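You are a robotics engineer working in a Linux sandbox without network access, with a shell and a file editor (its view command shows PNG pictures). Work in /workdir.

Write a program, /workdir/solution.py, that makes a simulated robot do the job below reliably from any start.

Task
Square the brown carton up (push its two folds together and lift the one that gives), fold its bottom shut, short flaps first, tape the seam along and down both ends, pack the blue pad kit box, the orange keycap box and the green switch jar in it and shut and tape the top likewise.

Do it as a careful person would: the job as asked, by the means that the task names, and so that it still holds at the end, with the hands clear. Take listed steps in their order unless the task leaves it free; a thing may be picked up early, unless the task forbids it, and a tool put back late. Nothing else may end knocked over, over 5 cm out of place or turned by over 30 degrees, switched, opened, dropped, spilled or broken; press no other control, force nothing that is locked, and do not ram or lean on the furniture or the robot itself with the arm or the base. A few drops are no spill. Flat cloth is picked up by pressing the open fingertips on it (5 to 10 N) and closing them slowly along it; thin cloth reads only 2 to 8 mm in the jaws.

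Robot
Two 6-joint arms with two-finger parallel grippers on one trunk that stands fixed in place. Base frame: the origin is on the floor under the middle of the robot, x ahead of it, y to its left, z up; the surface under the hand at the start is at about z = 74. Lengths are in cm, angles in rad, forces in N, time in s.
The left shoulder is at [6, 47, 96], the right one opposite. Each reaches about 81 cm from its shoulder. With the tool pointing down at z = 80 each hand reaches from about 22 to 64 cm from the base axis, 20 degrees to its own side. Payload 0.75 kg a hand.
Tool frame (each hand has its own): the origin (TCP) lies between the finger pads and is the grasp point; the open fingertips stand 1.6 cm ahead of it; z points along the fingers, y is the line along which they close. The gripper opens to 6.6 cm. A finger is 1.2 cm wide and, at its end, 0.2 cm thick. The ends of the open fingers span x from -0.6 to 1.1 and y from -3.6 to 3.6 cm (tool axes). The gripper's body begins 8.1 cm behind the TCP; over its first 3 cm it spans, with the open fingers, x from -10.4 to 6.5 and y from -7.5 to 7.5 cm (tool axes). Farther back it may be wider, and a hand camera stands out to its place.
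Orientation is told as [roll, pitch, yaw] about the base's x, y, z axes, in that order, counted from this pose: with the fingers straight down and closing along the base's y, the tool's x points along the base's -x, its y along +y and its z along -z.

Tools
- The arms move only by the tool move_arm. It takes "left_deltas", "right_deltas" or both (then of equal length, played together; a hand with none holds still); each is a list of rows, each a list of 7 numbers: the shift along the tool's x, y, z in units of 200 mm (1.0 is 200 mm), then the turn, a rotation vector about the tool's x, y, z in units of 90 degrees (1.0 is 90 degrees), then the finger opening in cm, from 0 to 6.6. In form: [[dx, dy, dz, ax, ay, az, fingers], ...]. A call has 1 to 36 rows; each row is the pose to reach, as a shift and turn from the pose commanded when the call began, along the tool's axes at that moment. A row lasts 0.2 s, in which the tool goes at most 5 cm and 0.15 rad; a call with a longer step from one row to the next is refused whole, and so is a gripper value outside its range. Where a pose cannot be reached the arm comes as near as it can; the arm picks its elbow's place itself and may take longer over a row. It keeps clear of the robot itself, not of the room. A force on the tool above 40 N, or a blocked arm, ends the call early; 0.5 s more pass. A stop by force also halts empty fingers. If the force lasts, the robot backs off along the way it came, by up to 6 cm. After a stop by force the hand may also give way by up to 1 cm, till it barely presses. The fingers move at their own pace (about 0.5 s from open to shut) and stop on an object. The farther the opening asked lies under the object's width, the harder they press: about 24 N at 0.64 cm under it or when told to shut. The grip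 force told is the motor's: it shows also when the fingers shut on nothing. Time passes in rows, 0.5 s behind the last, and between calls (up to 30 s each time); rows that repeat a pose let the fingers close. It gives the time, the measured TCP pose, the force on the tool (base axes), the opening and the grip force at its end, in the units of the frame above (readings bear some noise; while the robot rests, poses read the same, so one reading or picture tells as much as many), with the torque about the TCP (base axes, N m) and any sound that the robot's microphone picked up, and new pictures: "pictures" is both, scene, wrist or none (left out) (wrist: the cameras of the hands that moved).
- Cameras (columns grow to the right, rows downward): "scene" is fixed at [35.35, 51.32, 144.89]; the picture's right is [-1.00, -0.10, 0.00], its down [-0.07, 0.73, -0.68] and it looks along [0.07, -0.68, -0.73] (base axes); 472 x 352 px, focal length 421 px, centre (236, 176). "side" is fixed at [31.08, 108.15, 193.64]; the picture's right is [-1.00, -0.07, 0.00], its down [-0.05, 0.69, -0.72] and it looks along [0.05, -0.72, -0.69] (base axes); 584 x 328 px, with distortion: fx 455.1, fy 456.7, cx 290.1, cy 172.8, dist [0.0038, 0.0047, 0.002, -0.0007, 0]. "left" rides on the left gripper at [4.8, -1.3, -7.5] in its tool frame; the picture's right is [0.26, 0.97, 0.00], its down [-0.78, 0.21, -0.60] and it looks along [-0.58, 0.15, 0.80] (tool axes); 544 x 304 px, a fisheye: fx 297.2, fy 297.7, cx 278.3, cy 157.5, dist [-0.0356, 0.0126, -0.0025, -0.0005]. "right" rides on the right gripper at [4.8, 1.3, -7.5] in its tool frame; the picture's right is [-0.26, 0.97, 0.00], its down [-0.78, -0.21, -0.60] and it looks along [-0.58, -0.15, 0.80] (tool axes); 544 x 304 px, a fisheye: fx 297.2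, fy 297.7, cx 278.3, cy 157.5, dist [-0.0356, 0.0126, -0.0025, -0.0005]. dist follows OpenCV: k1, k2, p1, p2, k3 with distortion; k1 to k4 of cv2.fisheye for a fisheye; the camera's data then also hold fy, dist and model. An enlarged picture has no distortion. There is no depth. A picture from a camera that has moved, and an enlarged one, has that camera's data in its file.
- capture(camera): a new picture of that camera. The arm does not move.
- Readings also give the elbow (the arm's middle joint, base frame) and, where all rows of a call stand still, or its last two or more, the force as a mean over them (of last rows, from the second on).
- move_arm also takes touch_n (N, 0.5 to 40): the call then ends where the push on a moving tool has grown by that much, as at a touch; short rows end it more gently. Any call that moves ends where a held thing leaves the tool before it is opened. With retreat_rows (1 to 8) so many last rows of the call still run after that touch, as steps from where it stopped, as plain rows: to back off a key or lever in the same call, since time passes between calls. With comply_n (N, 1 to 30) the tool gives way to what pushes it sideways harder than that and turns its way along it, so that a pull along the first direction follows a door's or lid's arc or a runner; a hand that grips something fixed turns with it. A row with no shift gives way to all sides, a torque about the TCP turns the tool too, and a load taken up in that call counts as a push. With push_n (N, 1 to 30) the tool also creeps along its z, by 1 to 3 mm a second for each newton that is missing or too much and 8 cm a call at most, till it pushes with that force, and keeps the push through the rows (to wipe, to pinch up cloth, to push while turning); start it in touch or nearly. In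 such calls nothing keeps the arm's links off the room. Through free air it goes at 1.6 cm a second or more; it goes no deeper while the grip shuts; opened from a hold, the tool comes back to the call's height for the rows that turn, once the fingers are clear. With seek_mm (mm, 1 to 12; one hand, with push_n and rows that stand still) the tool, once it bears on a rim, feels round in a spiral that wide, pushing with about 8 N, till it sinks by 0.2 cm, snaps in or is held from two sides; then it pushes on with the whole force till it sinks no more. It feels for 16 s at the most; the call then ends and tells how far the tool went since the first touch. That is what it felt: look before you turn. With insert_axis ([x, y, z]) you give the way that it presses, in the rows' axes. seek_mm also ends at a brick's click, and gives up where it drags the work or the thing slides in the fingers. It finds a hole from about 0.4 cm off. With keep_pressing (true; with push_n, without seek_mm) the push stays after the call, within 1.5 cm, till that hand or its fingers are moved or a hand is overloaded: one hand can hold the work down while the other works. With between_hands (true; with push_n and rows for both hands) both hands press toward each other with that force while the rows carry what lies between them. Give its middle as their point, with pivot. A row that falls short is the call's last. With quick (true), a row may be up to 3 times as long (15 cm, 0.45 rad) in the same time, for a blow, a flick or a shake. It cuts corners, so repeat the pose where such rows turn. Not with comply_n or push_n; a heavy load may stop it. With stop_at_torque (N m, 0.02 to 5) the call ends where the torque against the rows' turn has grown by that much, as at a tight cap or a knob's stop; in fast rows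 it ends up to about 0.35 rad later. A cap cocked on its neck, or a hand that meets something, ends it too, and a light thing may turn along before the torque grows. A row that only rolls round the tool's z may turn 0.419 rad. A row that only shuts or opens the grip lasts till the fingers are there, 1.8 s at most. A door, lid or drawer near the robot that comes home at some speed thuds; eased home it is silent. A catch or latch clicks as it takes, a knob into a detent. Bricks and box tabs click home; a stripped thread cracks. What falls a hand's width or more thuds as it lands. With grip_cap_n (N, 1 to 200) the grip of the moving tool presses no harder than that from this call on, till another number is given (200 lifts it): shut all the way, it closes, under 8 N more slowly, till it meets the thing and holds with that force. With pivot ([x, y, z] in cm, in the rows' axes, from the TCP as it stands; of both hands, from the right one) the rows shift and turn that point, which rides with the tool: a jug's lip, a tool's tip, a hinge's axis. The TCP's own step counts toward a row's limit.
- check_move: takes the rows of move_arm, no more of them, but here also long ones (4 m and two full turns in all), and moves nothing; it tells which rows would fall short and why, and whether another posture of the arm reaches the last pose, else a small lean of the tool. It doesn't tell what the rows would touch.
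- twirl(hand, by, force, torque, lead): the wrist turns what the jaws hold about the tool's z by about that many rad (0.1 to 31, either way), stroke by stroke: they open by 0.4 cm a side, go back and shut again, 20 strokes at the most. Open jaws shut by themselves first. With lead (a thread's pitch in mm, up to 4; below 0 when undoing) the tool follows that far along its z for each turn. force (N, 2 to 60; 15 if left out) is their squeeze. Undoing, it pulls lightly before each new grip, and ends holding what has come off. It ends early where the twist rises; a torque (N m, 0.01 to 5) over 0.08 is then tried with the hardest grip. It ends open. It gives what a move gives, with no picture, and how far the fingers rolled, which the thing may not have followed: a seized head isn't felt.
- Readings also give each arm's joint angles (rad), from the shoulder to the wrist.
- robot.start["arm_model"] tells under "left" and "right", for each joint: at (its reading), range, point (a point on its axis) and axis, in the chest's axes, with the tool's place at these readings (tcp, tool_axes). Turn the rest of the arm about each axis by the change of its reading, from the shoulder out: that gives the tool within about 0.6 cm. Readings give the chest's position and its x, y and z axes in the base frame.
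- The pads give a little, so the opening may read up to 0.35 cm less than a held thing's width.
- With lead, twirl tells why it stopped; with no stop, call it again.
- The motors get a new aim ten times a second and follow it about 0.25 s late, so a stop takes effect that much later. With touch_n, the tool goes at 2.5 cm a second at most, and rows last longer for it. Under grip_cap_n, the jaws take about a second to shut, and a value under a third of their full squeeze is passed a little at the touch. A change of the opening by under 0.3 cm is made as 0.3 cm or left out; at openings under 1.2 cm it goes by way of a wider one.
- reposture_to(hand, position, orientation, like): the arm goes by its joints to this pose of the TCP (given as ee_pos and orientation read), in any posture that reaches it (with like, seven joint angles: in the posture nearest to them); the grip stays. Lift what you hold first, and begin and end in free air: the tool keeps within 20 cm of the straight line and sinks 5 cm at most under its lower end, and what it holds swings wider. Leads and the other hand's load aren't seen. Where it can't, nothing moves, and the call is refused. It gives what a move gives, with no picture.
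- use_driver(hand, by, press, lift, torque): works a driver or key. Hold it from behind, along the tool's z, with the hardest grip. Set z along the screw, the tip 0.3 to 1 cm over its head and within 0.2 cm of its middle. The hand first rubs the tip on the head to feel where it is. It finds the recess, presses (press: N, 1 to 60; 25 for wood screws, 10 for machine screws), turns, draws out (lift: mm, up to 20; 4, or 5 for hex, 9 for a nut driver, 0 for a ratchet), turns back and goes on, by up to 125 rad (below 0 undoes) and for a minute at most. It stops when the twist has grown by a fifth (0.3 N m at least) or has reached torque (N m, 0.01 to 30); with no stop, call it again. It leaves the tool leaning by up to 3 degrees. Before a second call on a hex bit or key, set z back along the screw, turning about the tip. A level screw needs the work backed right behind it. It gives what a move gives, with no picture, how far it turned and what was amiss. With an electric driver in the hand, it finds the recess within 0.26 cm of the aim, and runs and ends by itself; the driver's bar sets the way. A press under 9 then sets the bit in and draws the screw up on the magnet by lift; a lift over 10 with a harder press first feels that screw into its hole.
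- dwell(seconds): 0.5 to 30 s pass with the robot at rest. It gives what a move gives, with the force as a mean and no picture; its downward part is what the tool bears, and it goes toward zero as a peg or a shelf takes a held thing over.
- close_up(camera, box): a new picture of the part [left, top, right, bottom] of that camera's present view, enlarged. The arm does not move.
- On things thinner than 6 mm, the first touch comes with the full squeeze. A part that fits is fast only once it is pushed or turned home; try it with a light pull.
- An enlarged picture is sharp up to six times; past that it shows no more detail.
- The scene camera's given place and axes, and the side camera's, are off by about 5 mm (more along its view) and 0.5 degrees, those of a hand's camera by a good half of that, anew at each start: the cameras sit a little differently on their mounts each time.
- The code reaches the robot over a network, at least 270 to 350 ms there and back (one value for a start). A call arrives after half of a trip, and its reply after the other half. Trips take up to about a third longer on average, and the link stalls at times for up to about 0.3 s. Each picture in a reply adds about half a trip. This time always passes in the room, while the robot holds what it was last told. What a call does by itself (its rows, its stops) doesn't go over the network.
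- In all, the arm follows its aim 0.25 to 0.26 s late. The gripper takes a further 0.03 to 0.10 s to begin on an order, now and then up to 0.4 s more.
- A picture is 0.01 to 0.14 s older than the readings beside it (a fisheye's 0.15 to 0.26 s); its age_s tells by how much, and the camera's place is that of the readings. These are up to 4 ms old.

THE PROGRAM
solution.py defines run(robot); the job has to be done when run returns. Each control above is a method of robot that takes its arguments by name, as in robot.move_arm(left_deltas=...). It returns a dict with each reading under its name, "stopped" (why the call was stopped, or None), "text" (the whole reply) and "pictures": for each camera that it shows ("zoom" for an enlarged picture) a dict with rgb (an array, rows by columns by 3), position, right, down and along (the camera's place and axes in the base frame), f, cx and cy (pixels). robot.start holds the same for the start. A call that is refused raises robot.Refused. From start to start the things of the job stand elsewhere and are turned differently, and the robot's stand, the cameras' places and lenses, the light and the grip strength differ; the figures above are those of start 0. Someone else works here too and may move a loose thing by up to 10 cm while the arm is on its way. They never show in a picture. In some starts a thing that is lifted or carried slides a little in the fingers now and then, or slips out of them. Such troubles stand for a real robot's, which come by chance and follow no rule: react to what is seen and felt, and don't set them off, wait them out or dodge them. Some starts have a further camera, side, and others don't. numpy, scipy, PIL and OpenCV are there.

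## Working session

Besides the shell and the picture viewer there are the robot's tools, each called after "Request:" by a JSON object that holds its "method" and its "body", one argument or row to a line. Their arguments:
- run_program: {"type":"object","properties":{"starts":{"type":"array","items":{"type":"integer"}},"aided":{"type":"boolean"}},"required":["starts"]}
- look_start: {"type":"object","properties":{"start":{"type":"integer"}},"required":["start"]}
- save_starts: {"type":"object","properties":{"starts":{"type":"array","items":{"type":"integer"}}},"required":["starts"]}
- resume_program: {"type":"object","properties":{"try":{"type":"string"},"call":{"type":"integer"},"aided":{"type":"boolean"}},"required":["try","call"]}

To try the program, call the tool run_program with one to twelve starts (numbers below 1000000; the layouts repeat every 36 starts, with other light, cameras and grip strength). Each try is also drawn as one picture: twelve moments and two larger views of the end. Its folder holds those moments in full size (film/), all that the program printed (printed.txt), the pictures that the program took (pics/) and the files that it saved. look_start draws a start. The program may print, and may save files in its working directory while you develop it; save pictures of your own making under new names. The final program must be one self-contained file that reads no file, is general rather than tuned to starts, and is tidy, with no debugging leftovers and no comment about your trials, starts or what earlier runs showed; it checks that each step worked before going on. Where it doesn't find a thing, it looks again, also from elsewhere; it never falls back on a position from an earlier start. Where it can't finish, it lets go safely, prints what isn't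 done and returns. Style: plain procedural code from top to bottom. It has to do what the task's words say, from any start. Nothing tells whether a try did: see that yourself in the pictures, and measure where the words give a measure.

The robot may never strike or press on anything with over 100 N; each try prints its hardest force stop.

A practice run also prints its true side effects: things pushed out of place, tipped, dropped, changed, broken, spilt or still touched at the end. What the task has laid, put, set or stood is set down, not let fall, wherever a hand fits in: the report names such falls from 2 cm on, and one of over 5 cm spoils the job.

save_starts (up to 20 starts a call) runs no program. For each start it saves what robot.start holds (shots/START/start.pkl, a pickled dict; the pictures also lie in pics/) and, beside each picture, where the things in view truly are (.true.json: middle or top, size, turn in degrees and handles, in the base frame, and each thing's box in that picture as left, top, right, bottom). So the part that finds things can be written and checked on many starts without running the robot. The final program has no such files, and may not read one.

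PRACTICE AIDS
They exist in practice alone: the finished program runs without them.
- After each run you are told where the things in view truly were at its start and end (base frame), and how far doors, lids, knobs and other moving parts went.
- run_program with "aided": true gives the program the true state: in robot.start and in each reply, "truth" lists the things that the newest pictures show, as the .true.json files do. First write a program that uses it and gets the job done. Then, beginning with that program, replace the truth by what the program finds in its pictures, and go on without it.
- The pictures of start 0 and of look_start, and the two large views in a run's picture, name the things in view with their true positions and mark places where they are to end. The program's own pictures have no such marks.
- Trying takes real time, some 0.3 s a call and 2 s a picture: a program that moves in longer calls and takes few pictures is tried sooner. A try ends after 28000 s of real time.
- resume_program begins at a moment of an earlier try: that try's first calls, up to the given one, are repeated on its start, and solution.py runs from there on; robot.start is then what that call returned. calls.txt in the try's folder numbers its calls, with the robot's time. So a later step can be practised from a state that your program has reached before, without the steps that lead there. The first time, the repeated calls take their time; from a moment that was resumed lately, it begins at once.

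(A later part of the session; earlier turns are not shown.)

```bash
cd /workdir && sed -n 1,380p src/c_job.py
```

```text
# ---------------------------------------------------------------- the things

LENGTH, WIDTH, WALL, FLAP, BOARD = 22.0, 15.0, 10.1, 7.7, 0.35
ITEMS = {'blue pad kit box': (13.0, 5.4, 3.8), 'orange keycap box': (12.0, 4.8, 2.6), 'green switch jar': (5.0, 5.0, 4.5)}
PACK_PITCH = 16
PACK_LEANS = [(PACK_PITCH, 0)]
ANY_LEANS = [(pitch, tilt) for tilt in (0, 8, -8, 14, -14) for pitch in (0, 10, -10, 20, -20, 30, -30, 40, -40)]
GUN_GRIP, GUN_ROLL, GUN_ROLLER, GUN_STOP = vec(-5.3, -1.75, 0), vec(3.55, 0.9, 0), vec(14.1, -5.0, 0), 28.0


def work_place(end):
    """Where the carton stands while that end is shut: its middle, its seam's direction and the height of its top."""
    x = max(35, min(S['edge'] + 7.5, 36), S['edge'] + 5.5)
    f = way(-14 - 1.7 * (x - 35))
    if end == 'bottom':
        return vec(x, -6 + 0.5 * (x - 35), TABLE), f, TABLE + FLAP + WALL + BOARD
    return vec(x, -2.5, TABLE), f, TABLE + WALL + 2 * BOARD + 0.1


def look_at(c, height):
    """Both hands' cameras look down at a place from either side."""
    eyes = {h: vec(np.clip(c[0] - 20, 14, 24), SIDE[h] * max(SIDE[h] * c[1] + 19, 8), TABLE + 42) for h in HANDS}
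    go_clear(**{h: look_pose(h, eyes[h], at(c, TABLE + height)) for h in HANDS})
    return snap('left', 'right', 'scene')


# ---------------------------------------------------------------- the three things to pack

def item_grasp(name, p, along, leans=PACK_LEANS):
    """The most natural pose of the left hand that takes the thing across its width."""
    length, width, height = ITEMS[name]
    natural = heading(shoulder('left') - p)
    ways = [heading(along), heading(along) + 180] if length > width else natural + np.arange(0, 360, 30)
    for pitch, tilt in leans:
        for az in sorted(ways, key=lambda a: abs(wrap(a - natural))):
            r = turn(way(az), tilt) @ axes(-UP - tan(pitch) * way(az), way(az))
            depth, ahead = (2.3, 1.3) if length > width else (1.8, 0.2)
            tcp = tip(at(p, TABLE + max(height - depth, 0.7)) - ahead * pitch / PACK_PITCH * way(az), r)[0]
            if reachable('left', tcp, r) and reachable('left', tcp + 8 * UP, r):
                return tcp, r
    return None


def holding(name):
    return -0.7 < opening('left') - ITEMS[name][1] < 0.4


def take_item(name, leans):
    """Looks again and again on the way down, grips the thing and lifts it; gives the grasp, or None if it has to be tried anew."""
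    p, along = S['items'][name]
    tcp, r = item_grasp(name, p, along, leans)
    go_clear(left=within_reach('left', at(tcp, 99), r))
    for height, slack in ((None, 5), (8, 3), (3.4, 1.3)):
        if height:
            move(left=(tcp + height * UP, r))
            settle(['left'])
        seen = find_item(name, snap('left'), f'item_{name.split()[0]}_{height}')
        grasp = seen and np.linalg.norm(seen[0] - p) < slack and item_grasp(name, *seen, leans)
        if not grasp or height and gap(grasp, (tcp, r))[1] > 0.7:
            log('moved', name, height, p, seen)  #dev
            return None
        (p, along), (tcp, r) = seen, grasp
    move(left=[(tcp + 3.2 * UP, r), (tcp, r)], step=1.2)
    if held_up('left') < 1:
        fingers(0, ['left'], grip_cap_n=12)
        move(left=(tcp + 1.5 * UP, r), step=1)
    st('took ' + name, ['left'])  #dev
    if holding(name):
        return tcp, r
    move(left=(tcp + 0.3 * UP, r) if opening('left') < 6 else (None, None))
    fingers(OPEN, ['left'], grip_cap_n=200)
    return None


def outline(c, u, a0, a1, b0, b1):
    n = np.cross(UP, u)
    return np.array([(c + a * u + b * n)[:2] for a, b in ((a0, b0), (a1, b0), (a1, b1), (a0, b1))])


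def item_outline(name, p, along, more=0.0):
    a, b = ITEMS[name][0] / 2, ITEMS[name][1] / 2 + more
    return outline(p, along, -a, a, -b, b)


def clearance(shapes):
    """A map, two cells to the cm, of the distance from these outlines (below zero inside them)."""
    free = np.ones((200, 300), np.uint8)
    for shape in shapes:
        cv2.fillConvexPoly(free, cv2.convexHull(np.round((shape + (0, 75))[:, ::-1] * 2).astype(np.int32)), 0)
    return (cv2.distanceTransform(free, cv2.DIST_L2, 5) - cv2.distanceTransform(1 - free, cv2.DIST_L2, 5)) / 2


def least(field, shape):
    t = np.linspace(0, 1, 8)[:, None, None]
    cells = np.round((shape * t + np.roll(shape, 1, 0) * (1 - t) + (0, 75)).reshape(-1, 2) * 2).astype(int)
    return field[np.clip(cells[:, 0], 0, 199), np.clip(cells[:, 1], 0, 299)].min()


def work_room(c, u, goal):
    """The outlines that the carton and the hands will sweep."""
    right = way(-90)
    zones = [np.vstack([outline(c, u, -11.5, 26.5, -13, 13), outline(goal, right, -11.5, 26.5, -13, 13)]),
             outline(goal, right, -17, 26, -13.5, 13.5), outline(goal, right, -26.5, 0, -6.5, 0.5)]
    for place, f, _ in map(work_place, ('bottom', 'top')):
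        zones += [outline(place, f, -15, 19, -10, 10), outline(place, f, -3.5, 3.5, 0, 23)]
    return zones + [outline(place, f, -17, 17, 0, 17.5)]


def better_spot(name, zones, carton):
    """A free spot for a thing that is in the way or cannot be packed from where it lies; None if it may stay."""
    needed, (p, along) = clearance(zones), S['items'][name]
    now = least(needed, item_outline(name, p, along)) if item_grasp(name, p, along) else -99
    if now > -0.5:
        return None
    taken = clearance([item_outline(n, *place, 0.5) for n, place in S['items'].items() if n != name] + clutter() + [carton])
    spots = []
    for x in np.arange(24, 60, 1.0):
        for y in np.arange(8, 44, 1.0):
            for az in (0, 45, 90, 135):
                q = vec(x, y, TABLE)
                room = least(taken, item_outline(name, q, way(az), 1.0))
                if room > 1:
                    free = least(needed, item_outline(name, q, way(az)))
                    far = max(np.linalg.norm((q - shoulder('left'))[:2]) - 53, 0)
                    spots.append((min(free, 2) + 0.5 * min(room, 2.5) - 0.3 * far - 0.02 * np.linalg.norm(q - p), free, q, way(az)))
    spots.sort(key=lambda s: -s[0])
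    spot = next((s for s in spots if item_grasp(name, s[2], s[3])), None)
    log('aside', name, p, round(now, 1), spot and spot[1:])  #dev
    return spot[2:] if spot and spot[1] > now + 1 else None


def set_aside(name, spot, direction):
    grasp = item_grasp(name, *S['items'][name], ANY_LEANS) and take_item(name, ANY_LEANS)
    if grasp:
        (p, along), (tcp, r) = S['items'][name], grasp
        turns = [turn(UP, heading(direction) - heading(along) + k) for k in range(0, 360, 180 if ITEMS[name][0] > ITEMS[name][1] else 30)]
        ends = [(spot + m @ (tcp - p), m @ r) for m in turns]
        end, m = min(ends, key=lambda e: abs(joints('left', *e)[5]) + 10 * (not reachable('left', e[0] + 8 * UP, e[1])))
        if not (move(left=(tcp + 6 * UP, r), step=2) or travel(left=(end + 6 * UP, m)) or move(left=(end + 2.5 * UP, m), step=2)):
            settle(['left'])
            move(left=(end - 0.2 * UP, m), step=1)
        S['items'][name] = (at(pose('left')[0], TABLE), direction)
        fingers(OPEN, ['left'], grip_cap_n=200)
        move(left=shifted('left', 10 * UP))
    look_for_item(name)


def clear_room(zones, carton):
    """Sets aside the things that lie in these zones or too far off to be packed from where they are."""
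    for name in list(S['items']) * 4:
        spot = better_spot(name, zones, carton)
        if spot:
            set_aside(name, *spot)


def put_in(name, grasp, c, f):
    """Lowers the thing across the carton onto its floor, the hand leaning so that it clears the walls; tells whether it was held till there."""
    l, (tcp, r) = np.cross(UP, f), grasp
    length, width, height = ITEMS[name]
    end = {'blue pad kit box': 1, 'orange keycap box': -1}.get(name, 0)
    inside = r.T @ (S['items'][name][0] - tcp)
    m = turn(l, -17 * end) @ axes(-UP - tan(PACK_PITCH) * l, l)
    foot = at(c, TABLE + 2 * BOARD) + (end * (4 + width / 2) * f + width / 2 * sin(17) * UP if end else -2 * l - BOARD * UP)

    def carry(height):
        return within_reach('left', foot + height * UP - end * np.clip(height - 1.2, 0, 2) * f - m @ inside, m)

    move(left=[(tcp + 8 * UP, r), within_reach('left', at(tcp, 98), r)])
    if holding(name):
        travel(left=carry(20))
    held = holding(name)
    if held:
        move(left=carry(16), step=1.5)
        settle(['left'])
        move(left=[carry(h) for h in (10, 3.2, 1.5)], step=1.5)
        st('in', ['left'])  #dev
        move(left=carry(-0.2), step=0.6)
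        st('down', ['left'])  #dev
        fingers(min(OPEN, width + 1.2), ['left'], grip_cap_n=200)
        move(left=[shifted('left', 3 * UP - 1.2 * end * f), carry(10), carry(19)], step=2)
        dump('packed_' + name.split()[0], snap('left'))  #dev
        log('  ', {k[:4]: (np.array([f, l, UP]) @ (vec(*t['centre']) - c), round(wrap(t['yaw'] - heading(l), 180))) for k, t in things(('left', 'scene')).items() if k in ITEMS})  #dev
    fingers(OPEN, ['left'], grip_cap_n=200)
    return held


def pack(name, place):
    for _ in range(5):
        c, f, _ = find_standing(*place, 'spread')
        look_for_item(name)
        spot = better_spot(name, [outline(c, f, -17, 17, -17, 16)], outline(c, f, -12, 12, -12, 12))
        if spot:
            set_aside(name, *spot)
        grasp = item_grasp(name, *S['items'][name]) and take_item(name, PACK_LEANS)
        if grasp and put_in(name, grasp, c, f):
            del S['items'][name]
            return
    raise Failed(f'the {name} is not packed')


# ---------------------------------------------------------------- squaring the carton

def squaring_place(gun, nose):
    """Where the flat carton has to lie so that the right hand, leaning at its fold, keeps off the tape gun."""
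    roll, handle = (gun + turn(UP, heading(nose)) @ p for p in (GUN_ROLL, vec(-10, -0.75, 0)))
    x = max(np.clip(roll[0] - 5.5, 37, 39), S['edge'] + 9)
    return vec(x, max(-9, roll[1] + (38 if roll[0] > 40 else 46), min(handle[1] + 42, -2)), TABLE)


def drag(c, u, goal, angle):
    """Slides the flat carton under the fingertips of both hands until it lies square before the robot at goal."""
    spots = {'left': vec(-7, -8, 0), 'right': vec(20, -5, 0)}
    hands = {}
    for h in HANDS:
        out = at(c + turn(UP, heading(u)) @ spots[h] - shoulder(h), 0)
        lean = np.clip(3 * (np.linalg.norm(out) - 50), 0, 24)
        hands[h] = axes(tan(lean) * unit(out) - UP, SIDE[h] * np.cross(out, UP))
    yaw = wrap(-90 - heading(u))

    def touch(t, z):
        return {h: tip(at(c + t * (goal - c) + turn(UP, heading(u) + t * yaw) @ spots[h], z[h]), hands[h], 0) for h in HANDS}

    travel(**touch(0, dict.fromkeys(HANDS, TABLE + 7 + WIDTH * sin(angle))))
    settle()
    move(**touch(0, dict.fromkeys(HANDS, TABLE + 2.3)), step=0.8)
    bear_down(HANDS, 0.35)
    st('press')  #dev
    z = {h: (S['aim'][h][0] + hands[h] @ vec(0.4, 0, 1.6))[2] for h in HANDS}
    path = [touch(t, z) for t in (0.25, 0.5, 0.75, 1)]
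    move(**{h: [p[h] for p in path] for h in HANDS}, step=1)
    move(**{h: shifted(h, 8 * UP) for h in HANDS})


def fold_stop(c, u, push, height, lean=32, g=0.0):
    """The left hand's pose with its fingertips at the left fold."""
    n = np.cross(UP, u)
    r = axes(tan(lean) * u - UP, -n)
    return tip(c - 3 * n + (push - LENGTH / 2) * u + (height + g * sin(lean)) * UP, r, g, np.sign(r[2, 1]) * g / 2)


def right_fold(c, u, angle, push, press):
    return c - 3 * np.cross(UP, u) + (LENGTH / 2 + (WIDTH - press) * cos(angle) - push) * u + (BOARD + (WIDTH - press) * sin(angle)) * UP


def pop_open(c, u, fork, prop):
    """Pushes the two folds together and lifts the right one. Each hand's lower finger is a foot that sets how high the other meets the fold."""
    r = axes(-tan(29) * u - UP, -np.cross(UP, u))
    lift = dict.fromkeys(HANDS, 0.0)

    def stop(push, height, lean=32):
        return fold_stop(c, u, push, height + lift['left'], lean, prop)

    def forked(p):
        return tip(p + lift['right'] * UP, r, fork, np.sign(r[2, 1]) * (fork / 2 + 0.2))

    def edge(out, height):
        return forked(right_fold(c, u, 0, -out, 0) + (height + fork / 2 + 0.2 - BOARD) * UP)

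    def lever(*steps):
        """Gives the distance that is left between the hands."""
        move(left=[stop(min(p, 1.5), -0.2, np.clip(a - 10, 32, 43)) for a, p in steps], right=[forked(right_fold(c, u, a, p, a / 200)) for a, p in steps], step=0.7)
        return gap(pose('left'), pose('right'))[0]

    travel(left=stop(-2, 7), right=edge(2, 7))
    settle()
    move(left=stop(-2, 1.6), right=edge(2, 1.6), step=0.8)
    bear_down(HANDS, 0.42)
    table = {h: pose(h)[0][2] for h in HANDS}
    lift.update(left=table['left'] - stop(0, 0)[0][2], right=table['right'] - edge(0, 0)[0][2])
    log('lift', np.round(list(lift.values()), 2).tolist(), fork, prop)  #dev
    low = dict.fromkeys(HANDS, 0.15)
    move(left=stop(-2, 0.8), right=edge(2, 0.8))
    for out in (1.9, 1.6, 1.2, 0.8, 0.3, -0.3):
        move(left=stop(-out, low['left']), right=edge(out, low['right']), step=0.5)
        for h in HANDS:
            hover = pose(h)[0][2] - table[h]
            low[h] += 0.15 if hover < 0.03 and out > 0.5 else min(0.14 - hover, 0)
    log('hover', [round(pose(h)[0][2] - table[h], 2) for h in HANDS], 'span', round(gap(pose('left'), pose('right'))[0], 2))  #dev
    move(left=[stop(p, low['left'] - 0.1) for p in (0.7, 1.1, 1.4, 1.7)], step=0.3,
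         right=[edge(-0.9, low['right']), edge(-1.3, 1.7), edge(-1.9, 1.7), edge(-2.5, 1.7)])
    given = lever((14, 2.2)) - lever((22, 1.7), (35, 1.0))
    log('given', round(given, 2)); st('35'); note('35')  #dev
    if given > 0.6:
        lever((50, 0.5), (65, 0.3), (80, 0.3), (90, 0.2), (75, 0), (60, 0), (45, -0.3), (32, -1))
    else:
        lever((22, 1.2), (8, 1.0), (3, 0))
    move(left=shifted('left', -2 * u + 2 * UP), right=shifted('right', 3 * u + UP), step=0.8)


def bend_square(c, u, angle):
    """With the left fold stopped, the right hand goes astride the raised fold and bends the walls so far past square that they stay square."""
    r = axes(-tan(35) * u - UP, -np.cross(UP, u))

    def astride(deg, push=0.0, press=0.0):
        g, back = np.interp(deg, (55, 90), (3.2, 4.5)), 3.35 - 2.2 * max(tan(deg - 90), 0)
        return tip(right_fold(c, u, deg, push, press) - back * u + BOARD * UP, r, g, np.sign(r[2, 1]) * g / 2)

    def clear(deg, push, rise=0.6):
        p, _, g = astride(deg, push)
        return p + rise * UP, r, g

    travel(left=fold_stop(c, u, -2, 7), right=clear(angle, -4, 5))
    settle()
    move(left=fold_stop(c, u, -2, 1.6), right=clear(angle, -4, 1), step=0.8)
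    bear_down(['left'], 0.42)
    lift = pose('left')[0][2] - fold_stop(c, u, 0, 0)[0][2]
    steps = np.linspace(angle, 90, 7)
    move(left=fold_stop(c, u, -0.4, lift + 0.1), right=clear(angle, -0.6, 0.8), step=0.7)
    stopped = move(left=[fold_stop(c, u, 0.3, lift - 0.15, np.clip(a - 10, 32, 43)) for a in steps], right=[clear(a, 0.3) for a in steps], step=0.7)
    st('90', ['right']); note('90')  #dev
    if stopped or not bear_down(['right'], 0.5, 2.5):
        move(right=[clear(a, -1) for a in (80, 65, 50, 35)], step=1)
        move(left=shifted('left', -2 * u + 2 * UP), right=shifted('right', 4 * u + UP), step=1)
        return
    press = astride(90)[0][2] - S['aim']['right'][0][2]
    log('press', round(press, 2))  #dev
    move(right=astride(95, 0, press), step=0.7)
    move(left=[fold_stop(c, u, -6, 3, 43), fold_stop(c, u, -16, 18, 43)])
    move(right=[astride(a, 0, press - 0.4 * (a > 115)) for a in range(100, 137, 4)], step=0.8)
    st('136', ['right']); note('136')  #dev
    wait(4)
    move(right=[astride(a, 0, press - 0.8) for a in range(130, 89, -5)], step=0.6)
    move(right=[shifted('right', u + 1.5 * UP), shifted('right', 3 * u + 5 * UP)], step=0.8)


def square(c, u, goal):
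    """Makes a square tube of the flat carton; gives its place, direction and angle."""
    feet = [(1.3, 0), (1.55, 0), (1.05, 0), (1.3, 0.35), (1.8, 0), (0.8, 0.35), (1.3, 0)]
    angle = 2
    for _ in range(14):
        c, u, angle = find_tube(c)
        note('tube'); mark('tube')  #dev
        if 80 < angle < 104:
            return c, u, angle
        astray = max(np.linalg.norm(c - goal), abs(heading(u) + 90) / 2.5)
        if astray > (1.6 if angle < 9 else 5.5) and angle < 50:
            drag(c, u, goal, angle)
            c = goal
        elif angle >= 9:
            bend_square(c, u, angle)
        elif feet:
            pop_open(c, u, *feet.pop(0))
    raise Failed('the carton is not squared up')


def stand_up(c, u, angle):
    """Takes the lying tube by its upper wall and stands it bottom up on the work place."""
    w = np.cross(UP, u)
    r = axes(w, u)
    middle = c + 7.5 * cos(angle) * u + (BOARD + 7.5 * sin(angle)) * UP
    edge = c + 15 * cos(angle) * u + (BOARD * 1.5 + 15 * sin(angle)) * UP - (WALL / 2 + FLAP) * w
    travel(right=(*within_reach('right', at(c, 101) - 5 * w + 12 * u, axes(-UP, u - w)), OPEN))

    def enter(depth, rise=0.0):
        poses = [(edge + depth * w + (rise - max(depth, 0) / 2 * tan(dip)) * UP, turn(-u, dip) @ r) for dip in range(0, 27, 2)]
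        return next((p for p in poses if reachable('right', *p)), poses[-1])

    if move(right=[enter(-3.5, 6), enter(-3.5, 0.8)] + [enter(d) for d in (-1, 2, 5, 7, 8.6)], step=1.5):
        return move(right=[enter(-3.5, 0.8), enter(-3.5, 8)], step=1.5)
    fingers(0, ['right'])
    st('pinch', ['right'])  #dev
    place, f, _ = work_place('bottom')
    via, yaw = vec(34, -10, TABLE), wrap(heading(-f) - heading(u))

    def carry(p, height, pitch, spin=0.0):
        m = turn(UP, spin) @ turn(-u, pitch)
        return at(p, TABLE + height) + m @ (edge + 8.6 * w - middle), m @ r

    path = [carry(middle + t * (via - middle), h, a) for t, h, a in ((0, 9.9, 0), (0.4, 13.9, 15), (0.8, 15.9, 35), (1, 16.4, 55), (1, 16.2, 75), (1, 15.4, 90))]
    move(right=path + [carry(via + t * (place - via), 15.4, 90, t * yaw) for t in (0.33, 0.66, 1)], step=2)
    move(right=carry(place, WALL / 2 + FLAP - 0.3, 90, yaw), step=0.7)
    fingers(3, ['right'])
    move(right=shifted('right', 13 * UP))


def shift_carton(c, f, top, goal, g):
    """Takes the open carton by its right long flap and wall and sets it down where it should stand."""
    def grip(p, f, rise):
```

```bash
cd /workdir && sed -n 381,740p src/c_job.py
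```

```text
        return at(p, top + FLAP - BOARD - 7.5 + rise) - (WIDTH + BOARD) / 2 * np.cross(UP, f), axes(-UP, -f)

    travel(right=(*within_reach('right', *grip(c, f, 12)), OPEN))
    settle(['right'])
    move(right=[within_reach('right', *grip(c, f, 8)), grip(c, f, 0)], step=1.5)
    fingers(0, ['right'])
    move(right=[grip(c, f, 1.2), grip(goal, g, 1.2), grip(goal, g, -0.2)], step=1)
    fingers(4, ['right'])
    move(right=within_reach('right', *grip(goal, g, 13)))


# ---------------------------------------------------------------- flaps

def flap_pose(hand, c, f, top, long, angle, radius, g, lean, back, rise=0.0):
    """The hand's pose that has its outer fingertip on a flap, leaning outward and toward the shoulder; and the flap's own way."""
    inward = -SIDE[hand] * np.cross(UP, f) if long else SIDE[hand] * f
    x = -f if long else SIDE[hand] * np.cross(UP, f)
    hinge = at(c, top - BOARD * (1 if long else 2)) - (WIDTH if long else LENGTH) / 2 * inward
    along, out = sin(angle) * inward + cos(angle) * UP, sin(angle) * UP - cos(angle) * inward
    for more in range(0, 21, 2):
        r = axes(tan(lean) * inward - tan(back + more) * x - UP, x)
        p = tip(hinge + radius * along + BOARD * out + rise * UP, r, abs(g), -np.sign(r[:, 1] @ inward) * g / 2)
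        if stretch(hand, *p[:2]) < REACH:
            break
    return p, along


def both(step):
    return step if isinstance(step, dict) else dict.fromkeys(HANDS, step)


def flap_moves(place, steps, step=1.0):
    return move(**{h: [flap_pose(h, *place, *both(s)[h])[0] for s in steps] for h in both(steps[0])}, step=step)


def flap_approach(place, first, rise=4):
    travel(**{h: flap_pose(h, *place, *s, rise)[0] for h, s in both(first).items()})
    flap_moves(place, [first], 1.5)
    settle()


def flap_push(place, steps):
    """Pushes flaps through these steps, making up for what each arm trails; tells whether they went freely."""
    trail = {h: np.zeros(3) for h in HANDS}
    for step in map(both, steps):
        goals = {h: flap_pose(h, *place, *s) for h, s in step.items()}
        for _ in range(3):
            stopped = move(**{h: (p - trail[h], r, g) for h, ((p, r, g), _) in goals.items()}, step=0.7)
            flap_note(step, place); zoom(str([s[0] for s in step.values()][0]), at(place[0], place[2] + 2), 17) if DEV.get('flaps') else None  #dev
            if stopped or any(opening(h) > abs(s[2]) + 0.8 or held_up(h) > 3.5 for h, s in step.items()):
                return False
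            behind = 0
            for h, ((p, _, _), along) in goals.items():
                miss = trail[h] + 0.8 * (pose(h)[0] - p)
                miss -= (miss @ along) * along * (step[h][0] < 100)
                miss *= min(1, 3 / max(np.linalg.norm(miss), 1e-6))
                behind = max(behind, np.linalg.norm(miss - trail[h]) * (step[h][0] < 60))
                trail[h] = miss
            if behind < 0.5:
                break
    return True


def flap_leave():
    move(**{h: (*pose(h), 4.5) for h in HANDS}, step=1.5)
    move(**{h: within_reach(h, at(pose(h)[0], 103), pose(h)[1]) for h in HANDS}, step=1.5)


SHORT_STEPS = [(-24, 5, 5, 8, 24), (5, 5, 4.4, 14, 24), (20, 5, 4.4, 17, 23), (36, 5, 4.4, 21, 20), (54, 5, 4.4, 26, 15),
               (72, 5, 4.4, 29, 10), (90, 5, 4.4, 30, 7), (98, 4.8, 2.6, 27, 6), (108, 4.6, 0, 22, 6), (122, 4.5, 0, 15, 5),
               (133, 4.4, 0, 11, 5), (142, 4.3, 0, 7, 5), (149, 4.3, 0, 5, 5), (155, 4.3, 0, 4, 5)]
LONG_STEPS = [(-22, 5.2, 4.8, 28, 0), (5, 5.2, 4.2, 30, 0), (15, 5.2, 4.2, 32, 0), (25, 5.2, 4.2, 36, 0), (36, 5.2, 4.2, 40, 0),
              (48, 5.1, 4.2, 46, 0), (62, 5, 3.6, 51, 0), (78, 4.8, 2.6, 50, 0), (93, 4.8, 1.6, 46, 0)]
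LONG_HOLD = (94, 4, 0, 42, 0)
LONG_RELEASE = [(70, 5, 1.6, 44, 0), (45, 5.2, 1.6, 42, 0), (30, 5.5, 1.6, 42, 0, 5)]


def fold_shorts(c, f, top, now, most):
    """Folds the short flaps in and creases them, bent past flat, so that they stay down."""
    place = (c, f, top, False)
    steps = [{h: max((t for t in SHORT_STEPS if t[0] <= min(s[0], most[h]))) for h in HANDS} for s in SHORT_STEPS if s[0] > min(now - 35, 60)]
    flap_approach(place, steps[0])
    if not flap_push(place, steps[1:] + steps[-1:]):
        return flap_leave()
    flap_moves(place, [(120, 4.3, 0, 14, 5), (90, 4.5, 0, 14, 8), (60, 5, 0, 14, 14), (60, 5, 0, 14, 26, 8)], 1.5)


def fold_longs(c, f, top):
    """Folds and creases both long flaps at once."""
    place = (c, f, top, True)
    flap_approach(place, LONG_STEPS[0])
    if not flap_push(place, LONG_STEPS[1:] + LONG_STEPS[-1:]):
        return flap_leave()
    flap_moves(place, LONG_RELEASE, 1.5)


def fold_longs_in_turn(c, f, top):
    """The left hand, astride its long flap, keeps the near short flap down while the right folds the other; then it folds its own."""
    place = (c - 5 * f, f, top, True)
    flap_approach(place, {'left': (-50, 7.5, OPEN, 12, 5), 'right': (-55, 5.2, 4.8, 28, 0)})
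    astride = (0, -1.4, 5.8, 10, 5)
    steps = [{'left': (-55, 5, OPEN, 12, 5), 'right': (-35, 5, 4.8, 28, 0)}, {'left': (-65, 2.3, OPEN, 12, 5), 'right': LONG_STEPS[0]},
             {'left': astride, 'right': (-12, 4.8, 4.2, 28, 0)}] + [{'left': astride, 'right': s} for s in LONG_STEPS[1:-1] + [LONG_HOLD]]
    if not flap_push(place, steps):
        return flap_leave()
    flap_moves(place, [{'left': s} for s in ((-70, 2, OPEN, 12, 5), (-45, 5.5, OPEN, 15, 5), (-38, 5, 4.8, 28, 0))], 1.5)
    if not flap_push(place, [{'left': s} for s in [(-15, 4.8, 4.2, 28, 0)] + LONG_STEPS[1:] + LONG_STEPS[-1:]]):
        return flap_leave()
    flap_moves(place, LONG_RELEASE, 1.5)


def fold_last_long(c, f, top, hand, now):
    """The other hand presses its flap shut and so keeps the carton in place while this one folds the flap that still stands."""
    place, other = (c, f, top, True), HANDS[hand == 'left']
    first = (min(now - 22, -22), 5.2, 4.8, 28, 0)
    flap_approach(place, {hand: first, other: LONG_STEPS[2]})
    if not flap_push(place, [{other: s} for s in LONG_STEPS[4:-1] + [LONG_HOLD, (99, *LONG_HOLD[1:])]]):
        return flap_leave()
    if not flap_push(place, [{hand: s} for s in LONG_STEPS + LONG_STEPS[-1:]]):
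        return flap_leave()
    flap_moves(place, LONG_RELEASE, 1.5)


def spread_longs(c, f, top):
    """Hooks the long flaps from inside and bends them outward to make room for the hand."""
    place = (c, f, top, True)
    flap_approach(place, (24, 5.2, -OPEN, 8, 8), 6)
    flap_push(place, [(angle, 5.2, -OPEN, 8, 8) for angle in (0, -12, -24, -36, -50, -64)])
    note('spread')  #dev
    flap_moves(place, [(-45, 5.2, -OPEN, 8, 8), (-15, 5.5, -OPEN, 8, 8), (-15, 5.5, -OPEN, 8, 8, 8)], 1.5)


# ---------------------------------------------------------------- taping

def gun_path(c, nose):
    """From the lying gun's handle up to where it hangs in the fingers, swung nose down against the hand."""
    tcp = at(c, TABLE + 2.9) + turn(UP, heading(nose)) @ GUN_GRIP
    options = sorted(((yaw, roll) for yaw in range(-6, 7, 2) for roll in range(-6, 7, 2)), key=np.linalg.norm)
    for yaw, roll in options:
        r = turn(UP, yaw) @ turn(nose, roll) @ axes(-UP, nose)
        path = [(at(tcp + 5 * (a / 62) ** 2 * nose, TABLE + 20.85 * sin(a + 8)), r) for a in (0, 15, 30, 45, 62)]
        path.append((path[-1][0] + 4 * UP, r))
        rolls = [joints('right', *p)[5] for p in path + [(tcp + 9 * UP, r)]]
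        if np.ptp(rolls) < 1 and np.abs(rolls).max() < HIGH[5] - 0.06:
            return path
    raise Failed('the tape gun is out of reach')


def gun_pose(c, f, top, a, h, lean):
    """The right hand's pose that has the roller a along the seam and h over it, the gun leaning toward the robot."""
    l = np.cross(UP, f)
    roller, gun = S['gun']
    r = turn(l, -lean) @ np.column_stack([-UP, f, -l]) @ gun.T
    return at(c, top + h) + a * f - r @ roller, r


def take_gun():
    c, nose = find_gun()
    go_clear(right=look_pose('right', vec(c[0] - 16, c[1] + 3, TABLE + 36), c))
    dump('gun_high', snap('right'))  #dev
    path = gun_path(*find_gun())
    travel(right=(path[0][0] + 14 * UP, path[0][1], OPEN))
    for height in (10, 4):
        move(right=(path[0][0] + height * UP, path[0][1]))
        settle(['right'])
        dump(f'gun_{height}', snap('right'))  #dev
        path = gun_path(*find_gun())
    move(right=(*path[0], 5), step=1.5)
    fingers(0, ['right'], grip_cap_n=10)
    st('gun', ['right'])  #dev
    move(right=path[1:], step=1.5)
    fingers(0, ['right'], grip_cap_n=200)
    st('gun up', ['right']); dump('gun_up', snap('right'))  #dev
    gun = axes(vec(cos(GUN_STOP), 0, -sin(GUN_STOP)), vec(sin(GUN_STOP), 0, cos(GUN_STOP))).T
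    S['gun'] = (gun @ (GUN_ROLLER - GUN_GRIP), gun)
    return path


def return_gun(path):
    travel(right=(path[-1][0] + 5 * UP, path[-1][1]))
    move(right=path[-1])
    fingers(0, ['right'], grip_cap_n=10)
    move(right=path[-2::-1], step=1.2)
    fingers(5, ['right'], grip_cap_n=200)
    move(right=shifted('right', 9 * UP))
    log(things(('right', 'side')).get('red tape gun'))  #dev


def hold_seam(c, f, top):
    """The left hand's open fingers press both long flaps shut near the robot."""
    r = axes(tan(25) * f - UP, -f)
    spot = at(c, top) + max(-6.5, (S['edge'] + 1.5 - c[0]) / f[0]) * f
    travel(left=tip(spot + 9 * UP, r, OPEN))
    settle(['left'])
    move(left=[tip(spot + 5 * UP, r, OPEN), tip(spot + UP, r, OPEN), tip(spot - 0.6 * UP, r, 4)], step=1)
    move(left=tip(spot - 1.5 * UP, r, 4), step=0.5)


def roll(place, steps, step):
    return move(right=[gun_pose(*place, *s) for s in steps], step=step, spin=0.05)


def tape(c, f, top):
    """One strip: up the far wall, along the seam and down the near wall."""
    l, place = np.cross(UP, f), (c, f, top)
    p, r = gun_pose(*place, 15.5, 2.5, 18)
    move(right=shifted('right', 5 * UP))
    travel(right=(at(p - 26 * l - 3 * f, 106), r))
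    move(right=[(p - 14 * l, r), (p, r)])
    settle(['right'])
    go_clear(left=look_pose('left', at(c, top + 14) + 2 * f + 32 * l, at(c, top + 3) + 10 * f))
    dump('held_side', snap('left', 'scene'))  #dev
    hold_seam(c, f, top)
    st('hold', ['left']); note('hold'); mark('hold')  #dev
    for _ in range(2):
        settle(['right'])
        dump('held_hover', snap('left'))  #dev
        sight_gun(*place)
        roll(place, [(15, 1.5, 18)], 1)
    gun_note('hover', c, f, top); mark('hover')  #dev
    roll(place, [(15, -7.5, 12)], 2)
    roll(place, [(8.8, -7.5, 12)], 0.6)
    gun_note('wall', c, f, top); dump('held_wall', snap('left'))  #dev
    for h in (1.9, 3.2, 4.5):
        roll(place, [(8.8, -1, 12)] * (h < 2) + [(10, h - 1.2, 12), (10.3, h, 12), (9.9, h - 0.4, 12), (9.9, -0.8, 12), (8.5, -1.0, 10)], 0.25)
        if held_up('right') > 1:
            break
    gun_note('on', c, f, top)  #dev
    dump('held_on', snap('left'))  #dev
    sight_gun(*place, True)
    roll(place, [(2.5, -1.0, 10)], 0.5)
    gun_note('mid', c, f, top); dump('held_mid', snap('left')); mark('mid')  #dev
    side = axes(tan(10) * f - l - UP, -f)
    spot = at(c, top) + 2 * f + 6 * l
    move(left=[shifted('left', 3.5 * UP), tip(spot - 8 * f + 2 * l + 4 * UP, side), tip(spot + l + 3 * UP, side, 0),
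               tip(spot + UP, side), tip(spot - 1.1 * UP + 0.4 * l, side)], step=1.5)
    roll(place, [(-10, -1.0, 10)], 0.5)
    gun_note('end', c, f, top)  #dev
    roll(place, [(-12.2, -1.0, 12), (-13.5, -0.6, 14)], 0.25)
    roll(place, [(-14.5, 0.5, 25), (-14.5, 0.5, 60), (-14, -1, 60)], 0.7)
    gun_note('tilt', c, f, top)  #dev
    roll(place, [(-11, -0.8, 60), (-8.6, 0.3, 60), (-8.6, 1.0, 60), (-8.6, -6.5, 60)], 0.25)
    gun_note('near', c, f, top)  #dev
    roll(place, [(-15, -5.5, 58), (-15.5, 0, 45), (-11, 6, 25), (-6, 6, 10)], 1)
    move(left=[shifted('left', -4 * side[:, 2]), shifted('left', 5 * l + 8 * UP)], step=1)
    gun_note('off', c, f, top); mark('taped')  #dev
    p, r = gun_pose(*place, -2, 6, 10)
    move(right=[(p - 4 * l, r), (at(p - 26 * l + 12 * f, 108), r)])


def stand_ready(end):
    """Finds the open carton and sees that it stands on its work place."""
    goal, g, top = work_place(end)
    c, f = goal, g
    for last in (False, False, True):
        c, f, _ = find_standing(c, f, top, 'open')
        log('ready?', c - goal, round(heading(f) - heading(g)))  #dev
        if last or np.linalg.norm(c - goal) < 1.6 and abs(wrap(heading(f) - heading(g))) < 6:
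            return c, f, top
        shift_carton(c, f, top, goal, g)
        c, f = goal, g


def close_end(end, c, f, top):
    """Shuts and tapes the carton's upper end; gives its place."""
    packed = end == 'top'
    most, least_rest = ({'left': 133, 'right': 149}, vec(70, 82)) if packed else (both(155), vec(86, 86))
    c, f, flaps = find_standing(c, f, top, 'spread') if packed else (c, f, np.zeros(4))
    for _ in range(3):
        fold_shorts(c, f, top, min(flaps[:2]), most)
        c, f, flaps = find_standing(c, f, top, 'shorts')
        note('shorts'); mark('shorts')  #dev
        if all(flaps[:2] > least_rest):
            break
    need(min(flaps[:2]) > 65, f'the short {end} flaps are not folded')
    for _ in range(3):
        if max(flaps[2:]) > 36:
            fold_last_long(c, f, top, HANDS[np.argmin(flaps[2:])], min(flaps[2:]))
        elif packed or min(flaps[:2]) < 80:
            fold_longs_in_turn(c, f, top)
        else:
            fold_longs(c, f, top)
        c, f, flaps = find_standing(c, f, top, 'longs')
        note('released'); mark('longs')  #dev
        if min(flaps[2:]) > 36:
            break
    need(min(flaps[2:]) > 33, f'the long {end} flaps are not folded')
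    return tape_end(c, f, top)


def tape_end(c, f, top):
    rest('left')
    path = take_gun()
    tape(c, f, top)
    return_gun(path)
    l = np.cross(UP, f)
    go_clear(right=look_pose('right', at(c, top + 13) + 19 * f - 19 * l, at(c, top - 2) + 11 * f))
    dump('far_wall', snap('right'))  #dev
    c, f, flaps = find_standing(c, f, top, 'taped')
    note('closed', True, 14); mark('closed')  #dev
    need(min(flaps[2:]) > 80, 'tape')
    return c, f


def flip(c, f):
    """Takes the carton between the fingertips of both hands by its long walls and turns it over."""
    grip = FLAP + 2.8
    height = WALL + FLAP + BOARD - grip
    place, g, _ = work_place('top')
    place, g = place + vec(-0.5, -0.3, 0), turn(UP, 2) @ g
    via = vec(max(38, place[0]), -4, TABLE)

    def hands(p, z, f, out, roll):
        l = np.cross(UP, f)
        return {h: tip(at(p, TABLE + z) + SIDE[h] * (WIDTH / 2 + BOARD + out) * l, turn(l, roll + FLIP_ROLL[h]) @ axes(-SIDE[h] * l, -f), 2.2) for h in HANDS}

    def play(steps, step):
        path = [hands(*s) for s in steps]
        return move(**{h: [p[h] for p in path] for h in HANDS}, step=step, spin=0.09)

    travel(**hands(c, 22, f, 4, 0))
    play([(c, grip, f, 2.5, 0)], 2)
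    settle()
    play([(c, grip, f, -1.2, 0)], 0.5)
    st('squeeze'); note('squeeze')  #dev
    play([(c, grip + 2, f, -1.2, 0)] + [(via, 18, way(-12), -1.2, a) for a in range(0, 181, 30)] + [(place, height + 4, g, -1.2, 180)], 1.5)
    st('turned'); note('turned')  #dev
    play([(place, height - 0.3, g, -1.2, 180)], 0.8)
    play([(place, height, g, 2.5, 180), (place, 24, g, 4, 180)], 2)


FLIP_ROLL = {'left': 10, 'right': 35}


def clutter():
    return [np.array([[0, 33], [99, 33], [99, 70], [0, 70]]), np.array([[0, -70], [S['edge'], -70], [S['edge'], 70], [0, 70]])]


def gun_truth(c, f, top):  #dev
    g = things().get('red tape gun'); l = np.cross(UP, f)  #dev
    F = np.column_stack([f, l, UP]); gc = F.T @ (vec(*g['centre']) - at(c, top)); d = F.T @ (vec(*g['handles'][0]) - vec(*g['centre']))  #dev
    le = np.degrees(np.arctan2(-d[0], d[2])) - 10.6; side = np.degrees(np.arcsin(d[1] / 9.35))  #dev
    R = turn((1, 0, 0), -side) @ turn((0, 1, 0), -le) @ np.array([[0, 1, 0], [0, 0, -1], [-1, 0, 0.]])  #dev
    return le, side, gc + R @ GUN_ROLLER, F @ R, F  #dev
def sight_gun(c, f, top, loaded=False):  #dev
    le, side, ro, R, F = gun_truth(c, f, top); p, r = pose('right')  #dev
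    log('   sight lean', round(le, 1), 'side', round(side, 1), 'roller', ro)  #dev
    if loaded: r = S['aim']['right'][1]; S['gun'] = (S['gun'][0] + r.T @ F[:, 1] * ro[1], r.T @ turn(f, -side) @ r @ S['gun'][1])  #dev
    else: S['gun'] = (r.T @ (at(c, top) + F @ ro - p), r.T @ R)  #dev
def gun_note(name, c, f, top, pic=False):  #dev
    st(name, ['right'])  #dev
    try: le, side, ro, R, F = gun_truth(c, f, top); log('   lean', round(le, 1), 'side', round(side, 1), 'roller', ro)  #dev
    except Exception: pass  #dev
    note(name, DEV.get('pics'), 20)  #dev
    if pic: shot(name, 'left')  #dev
```

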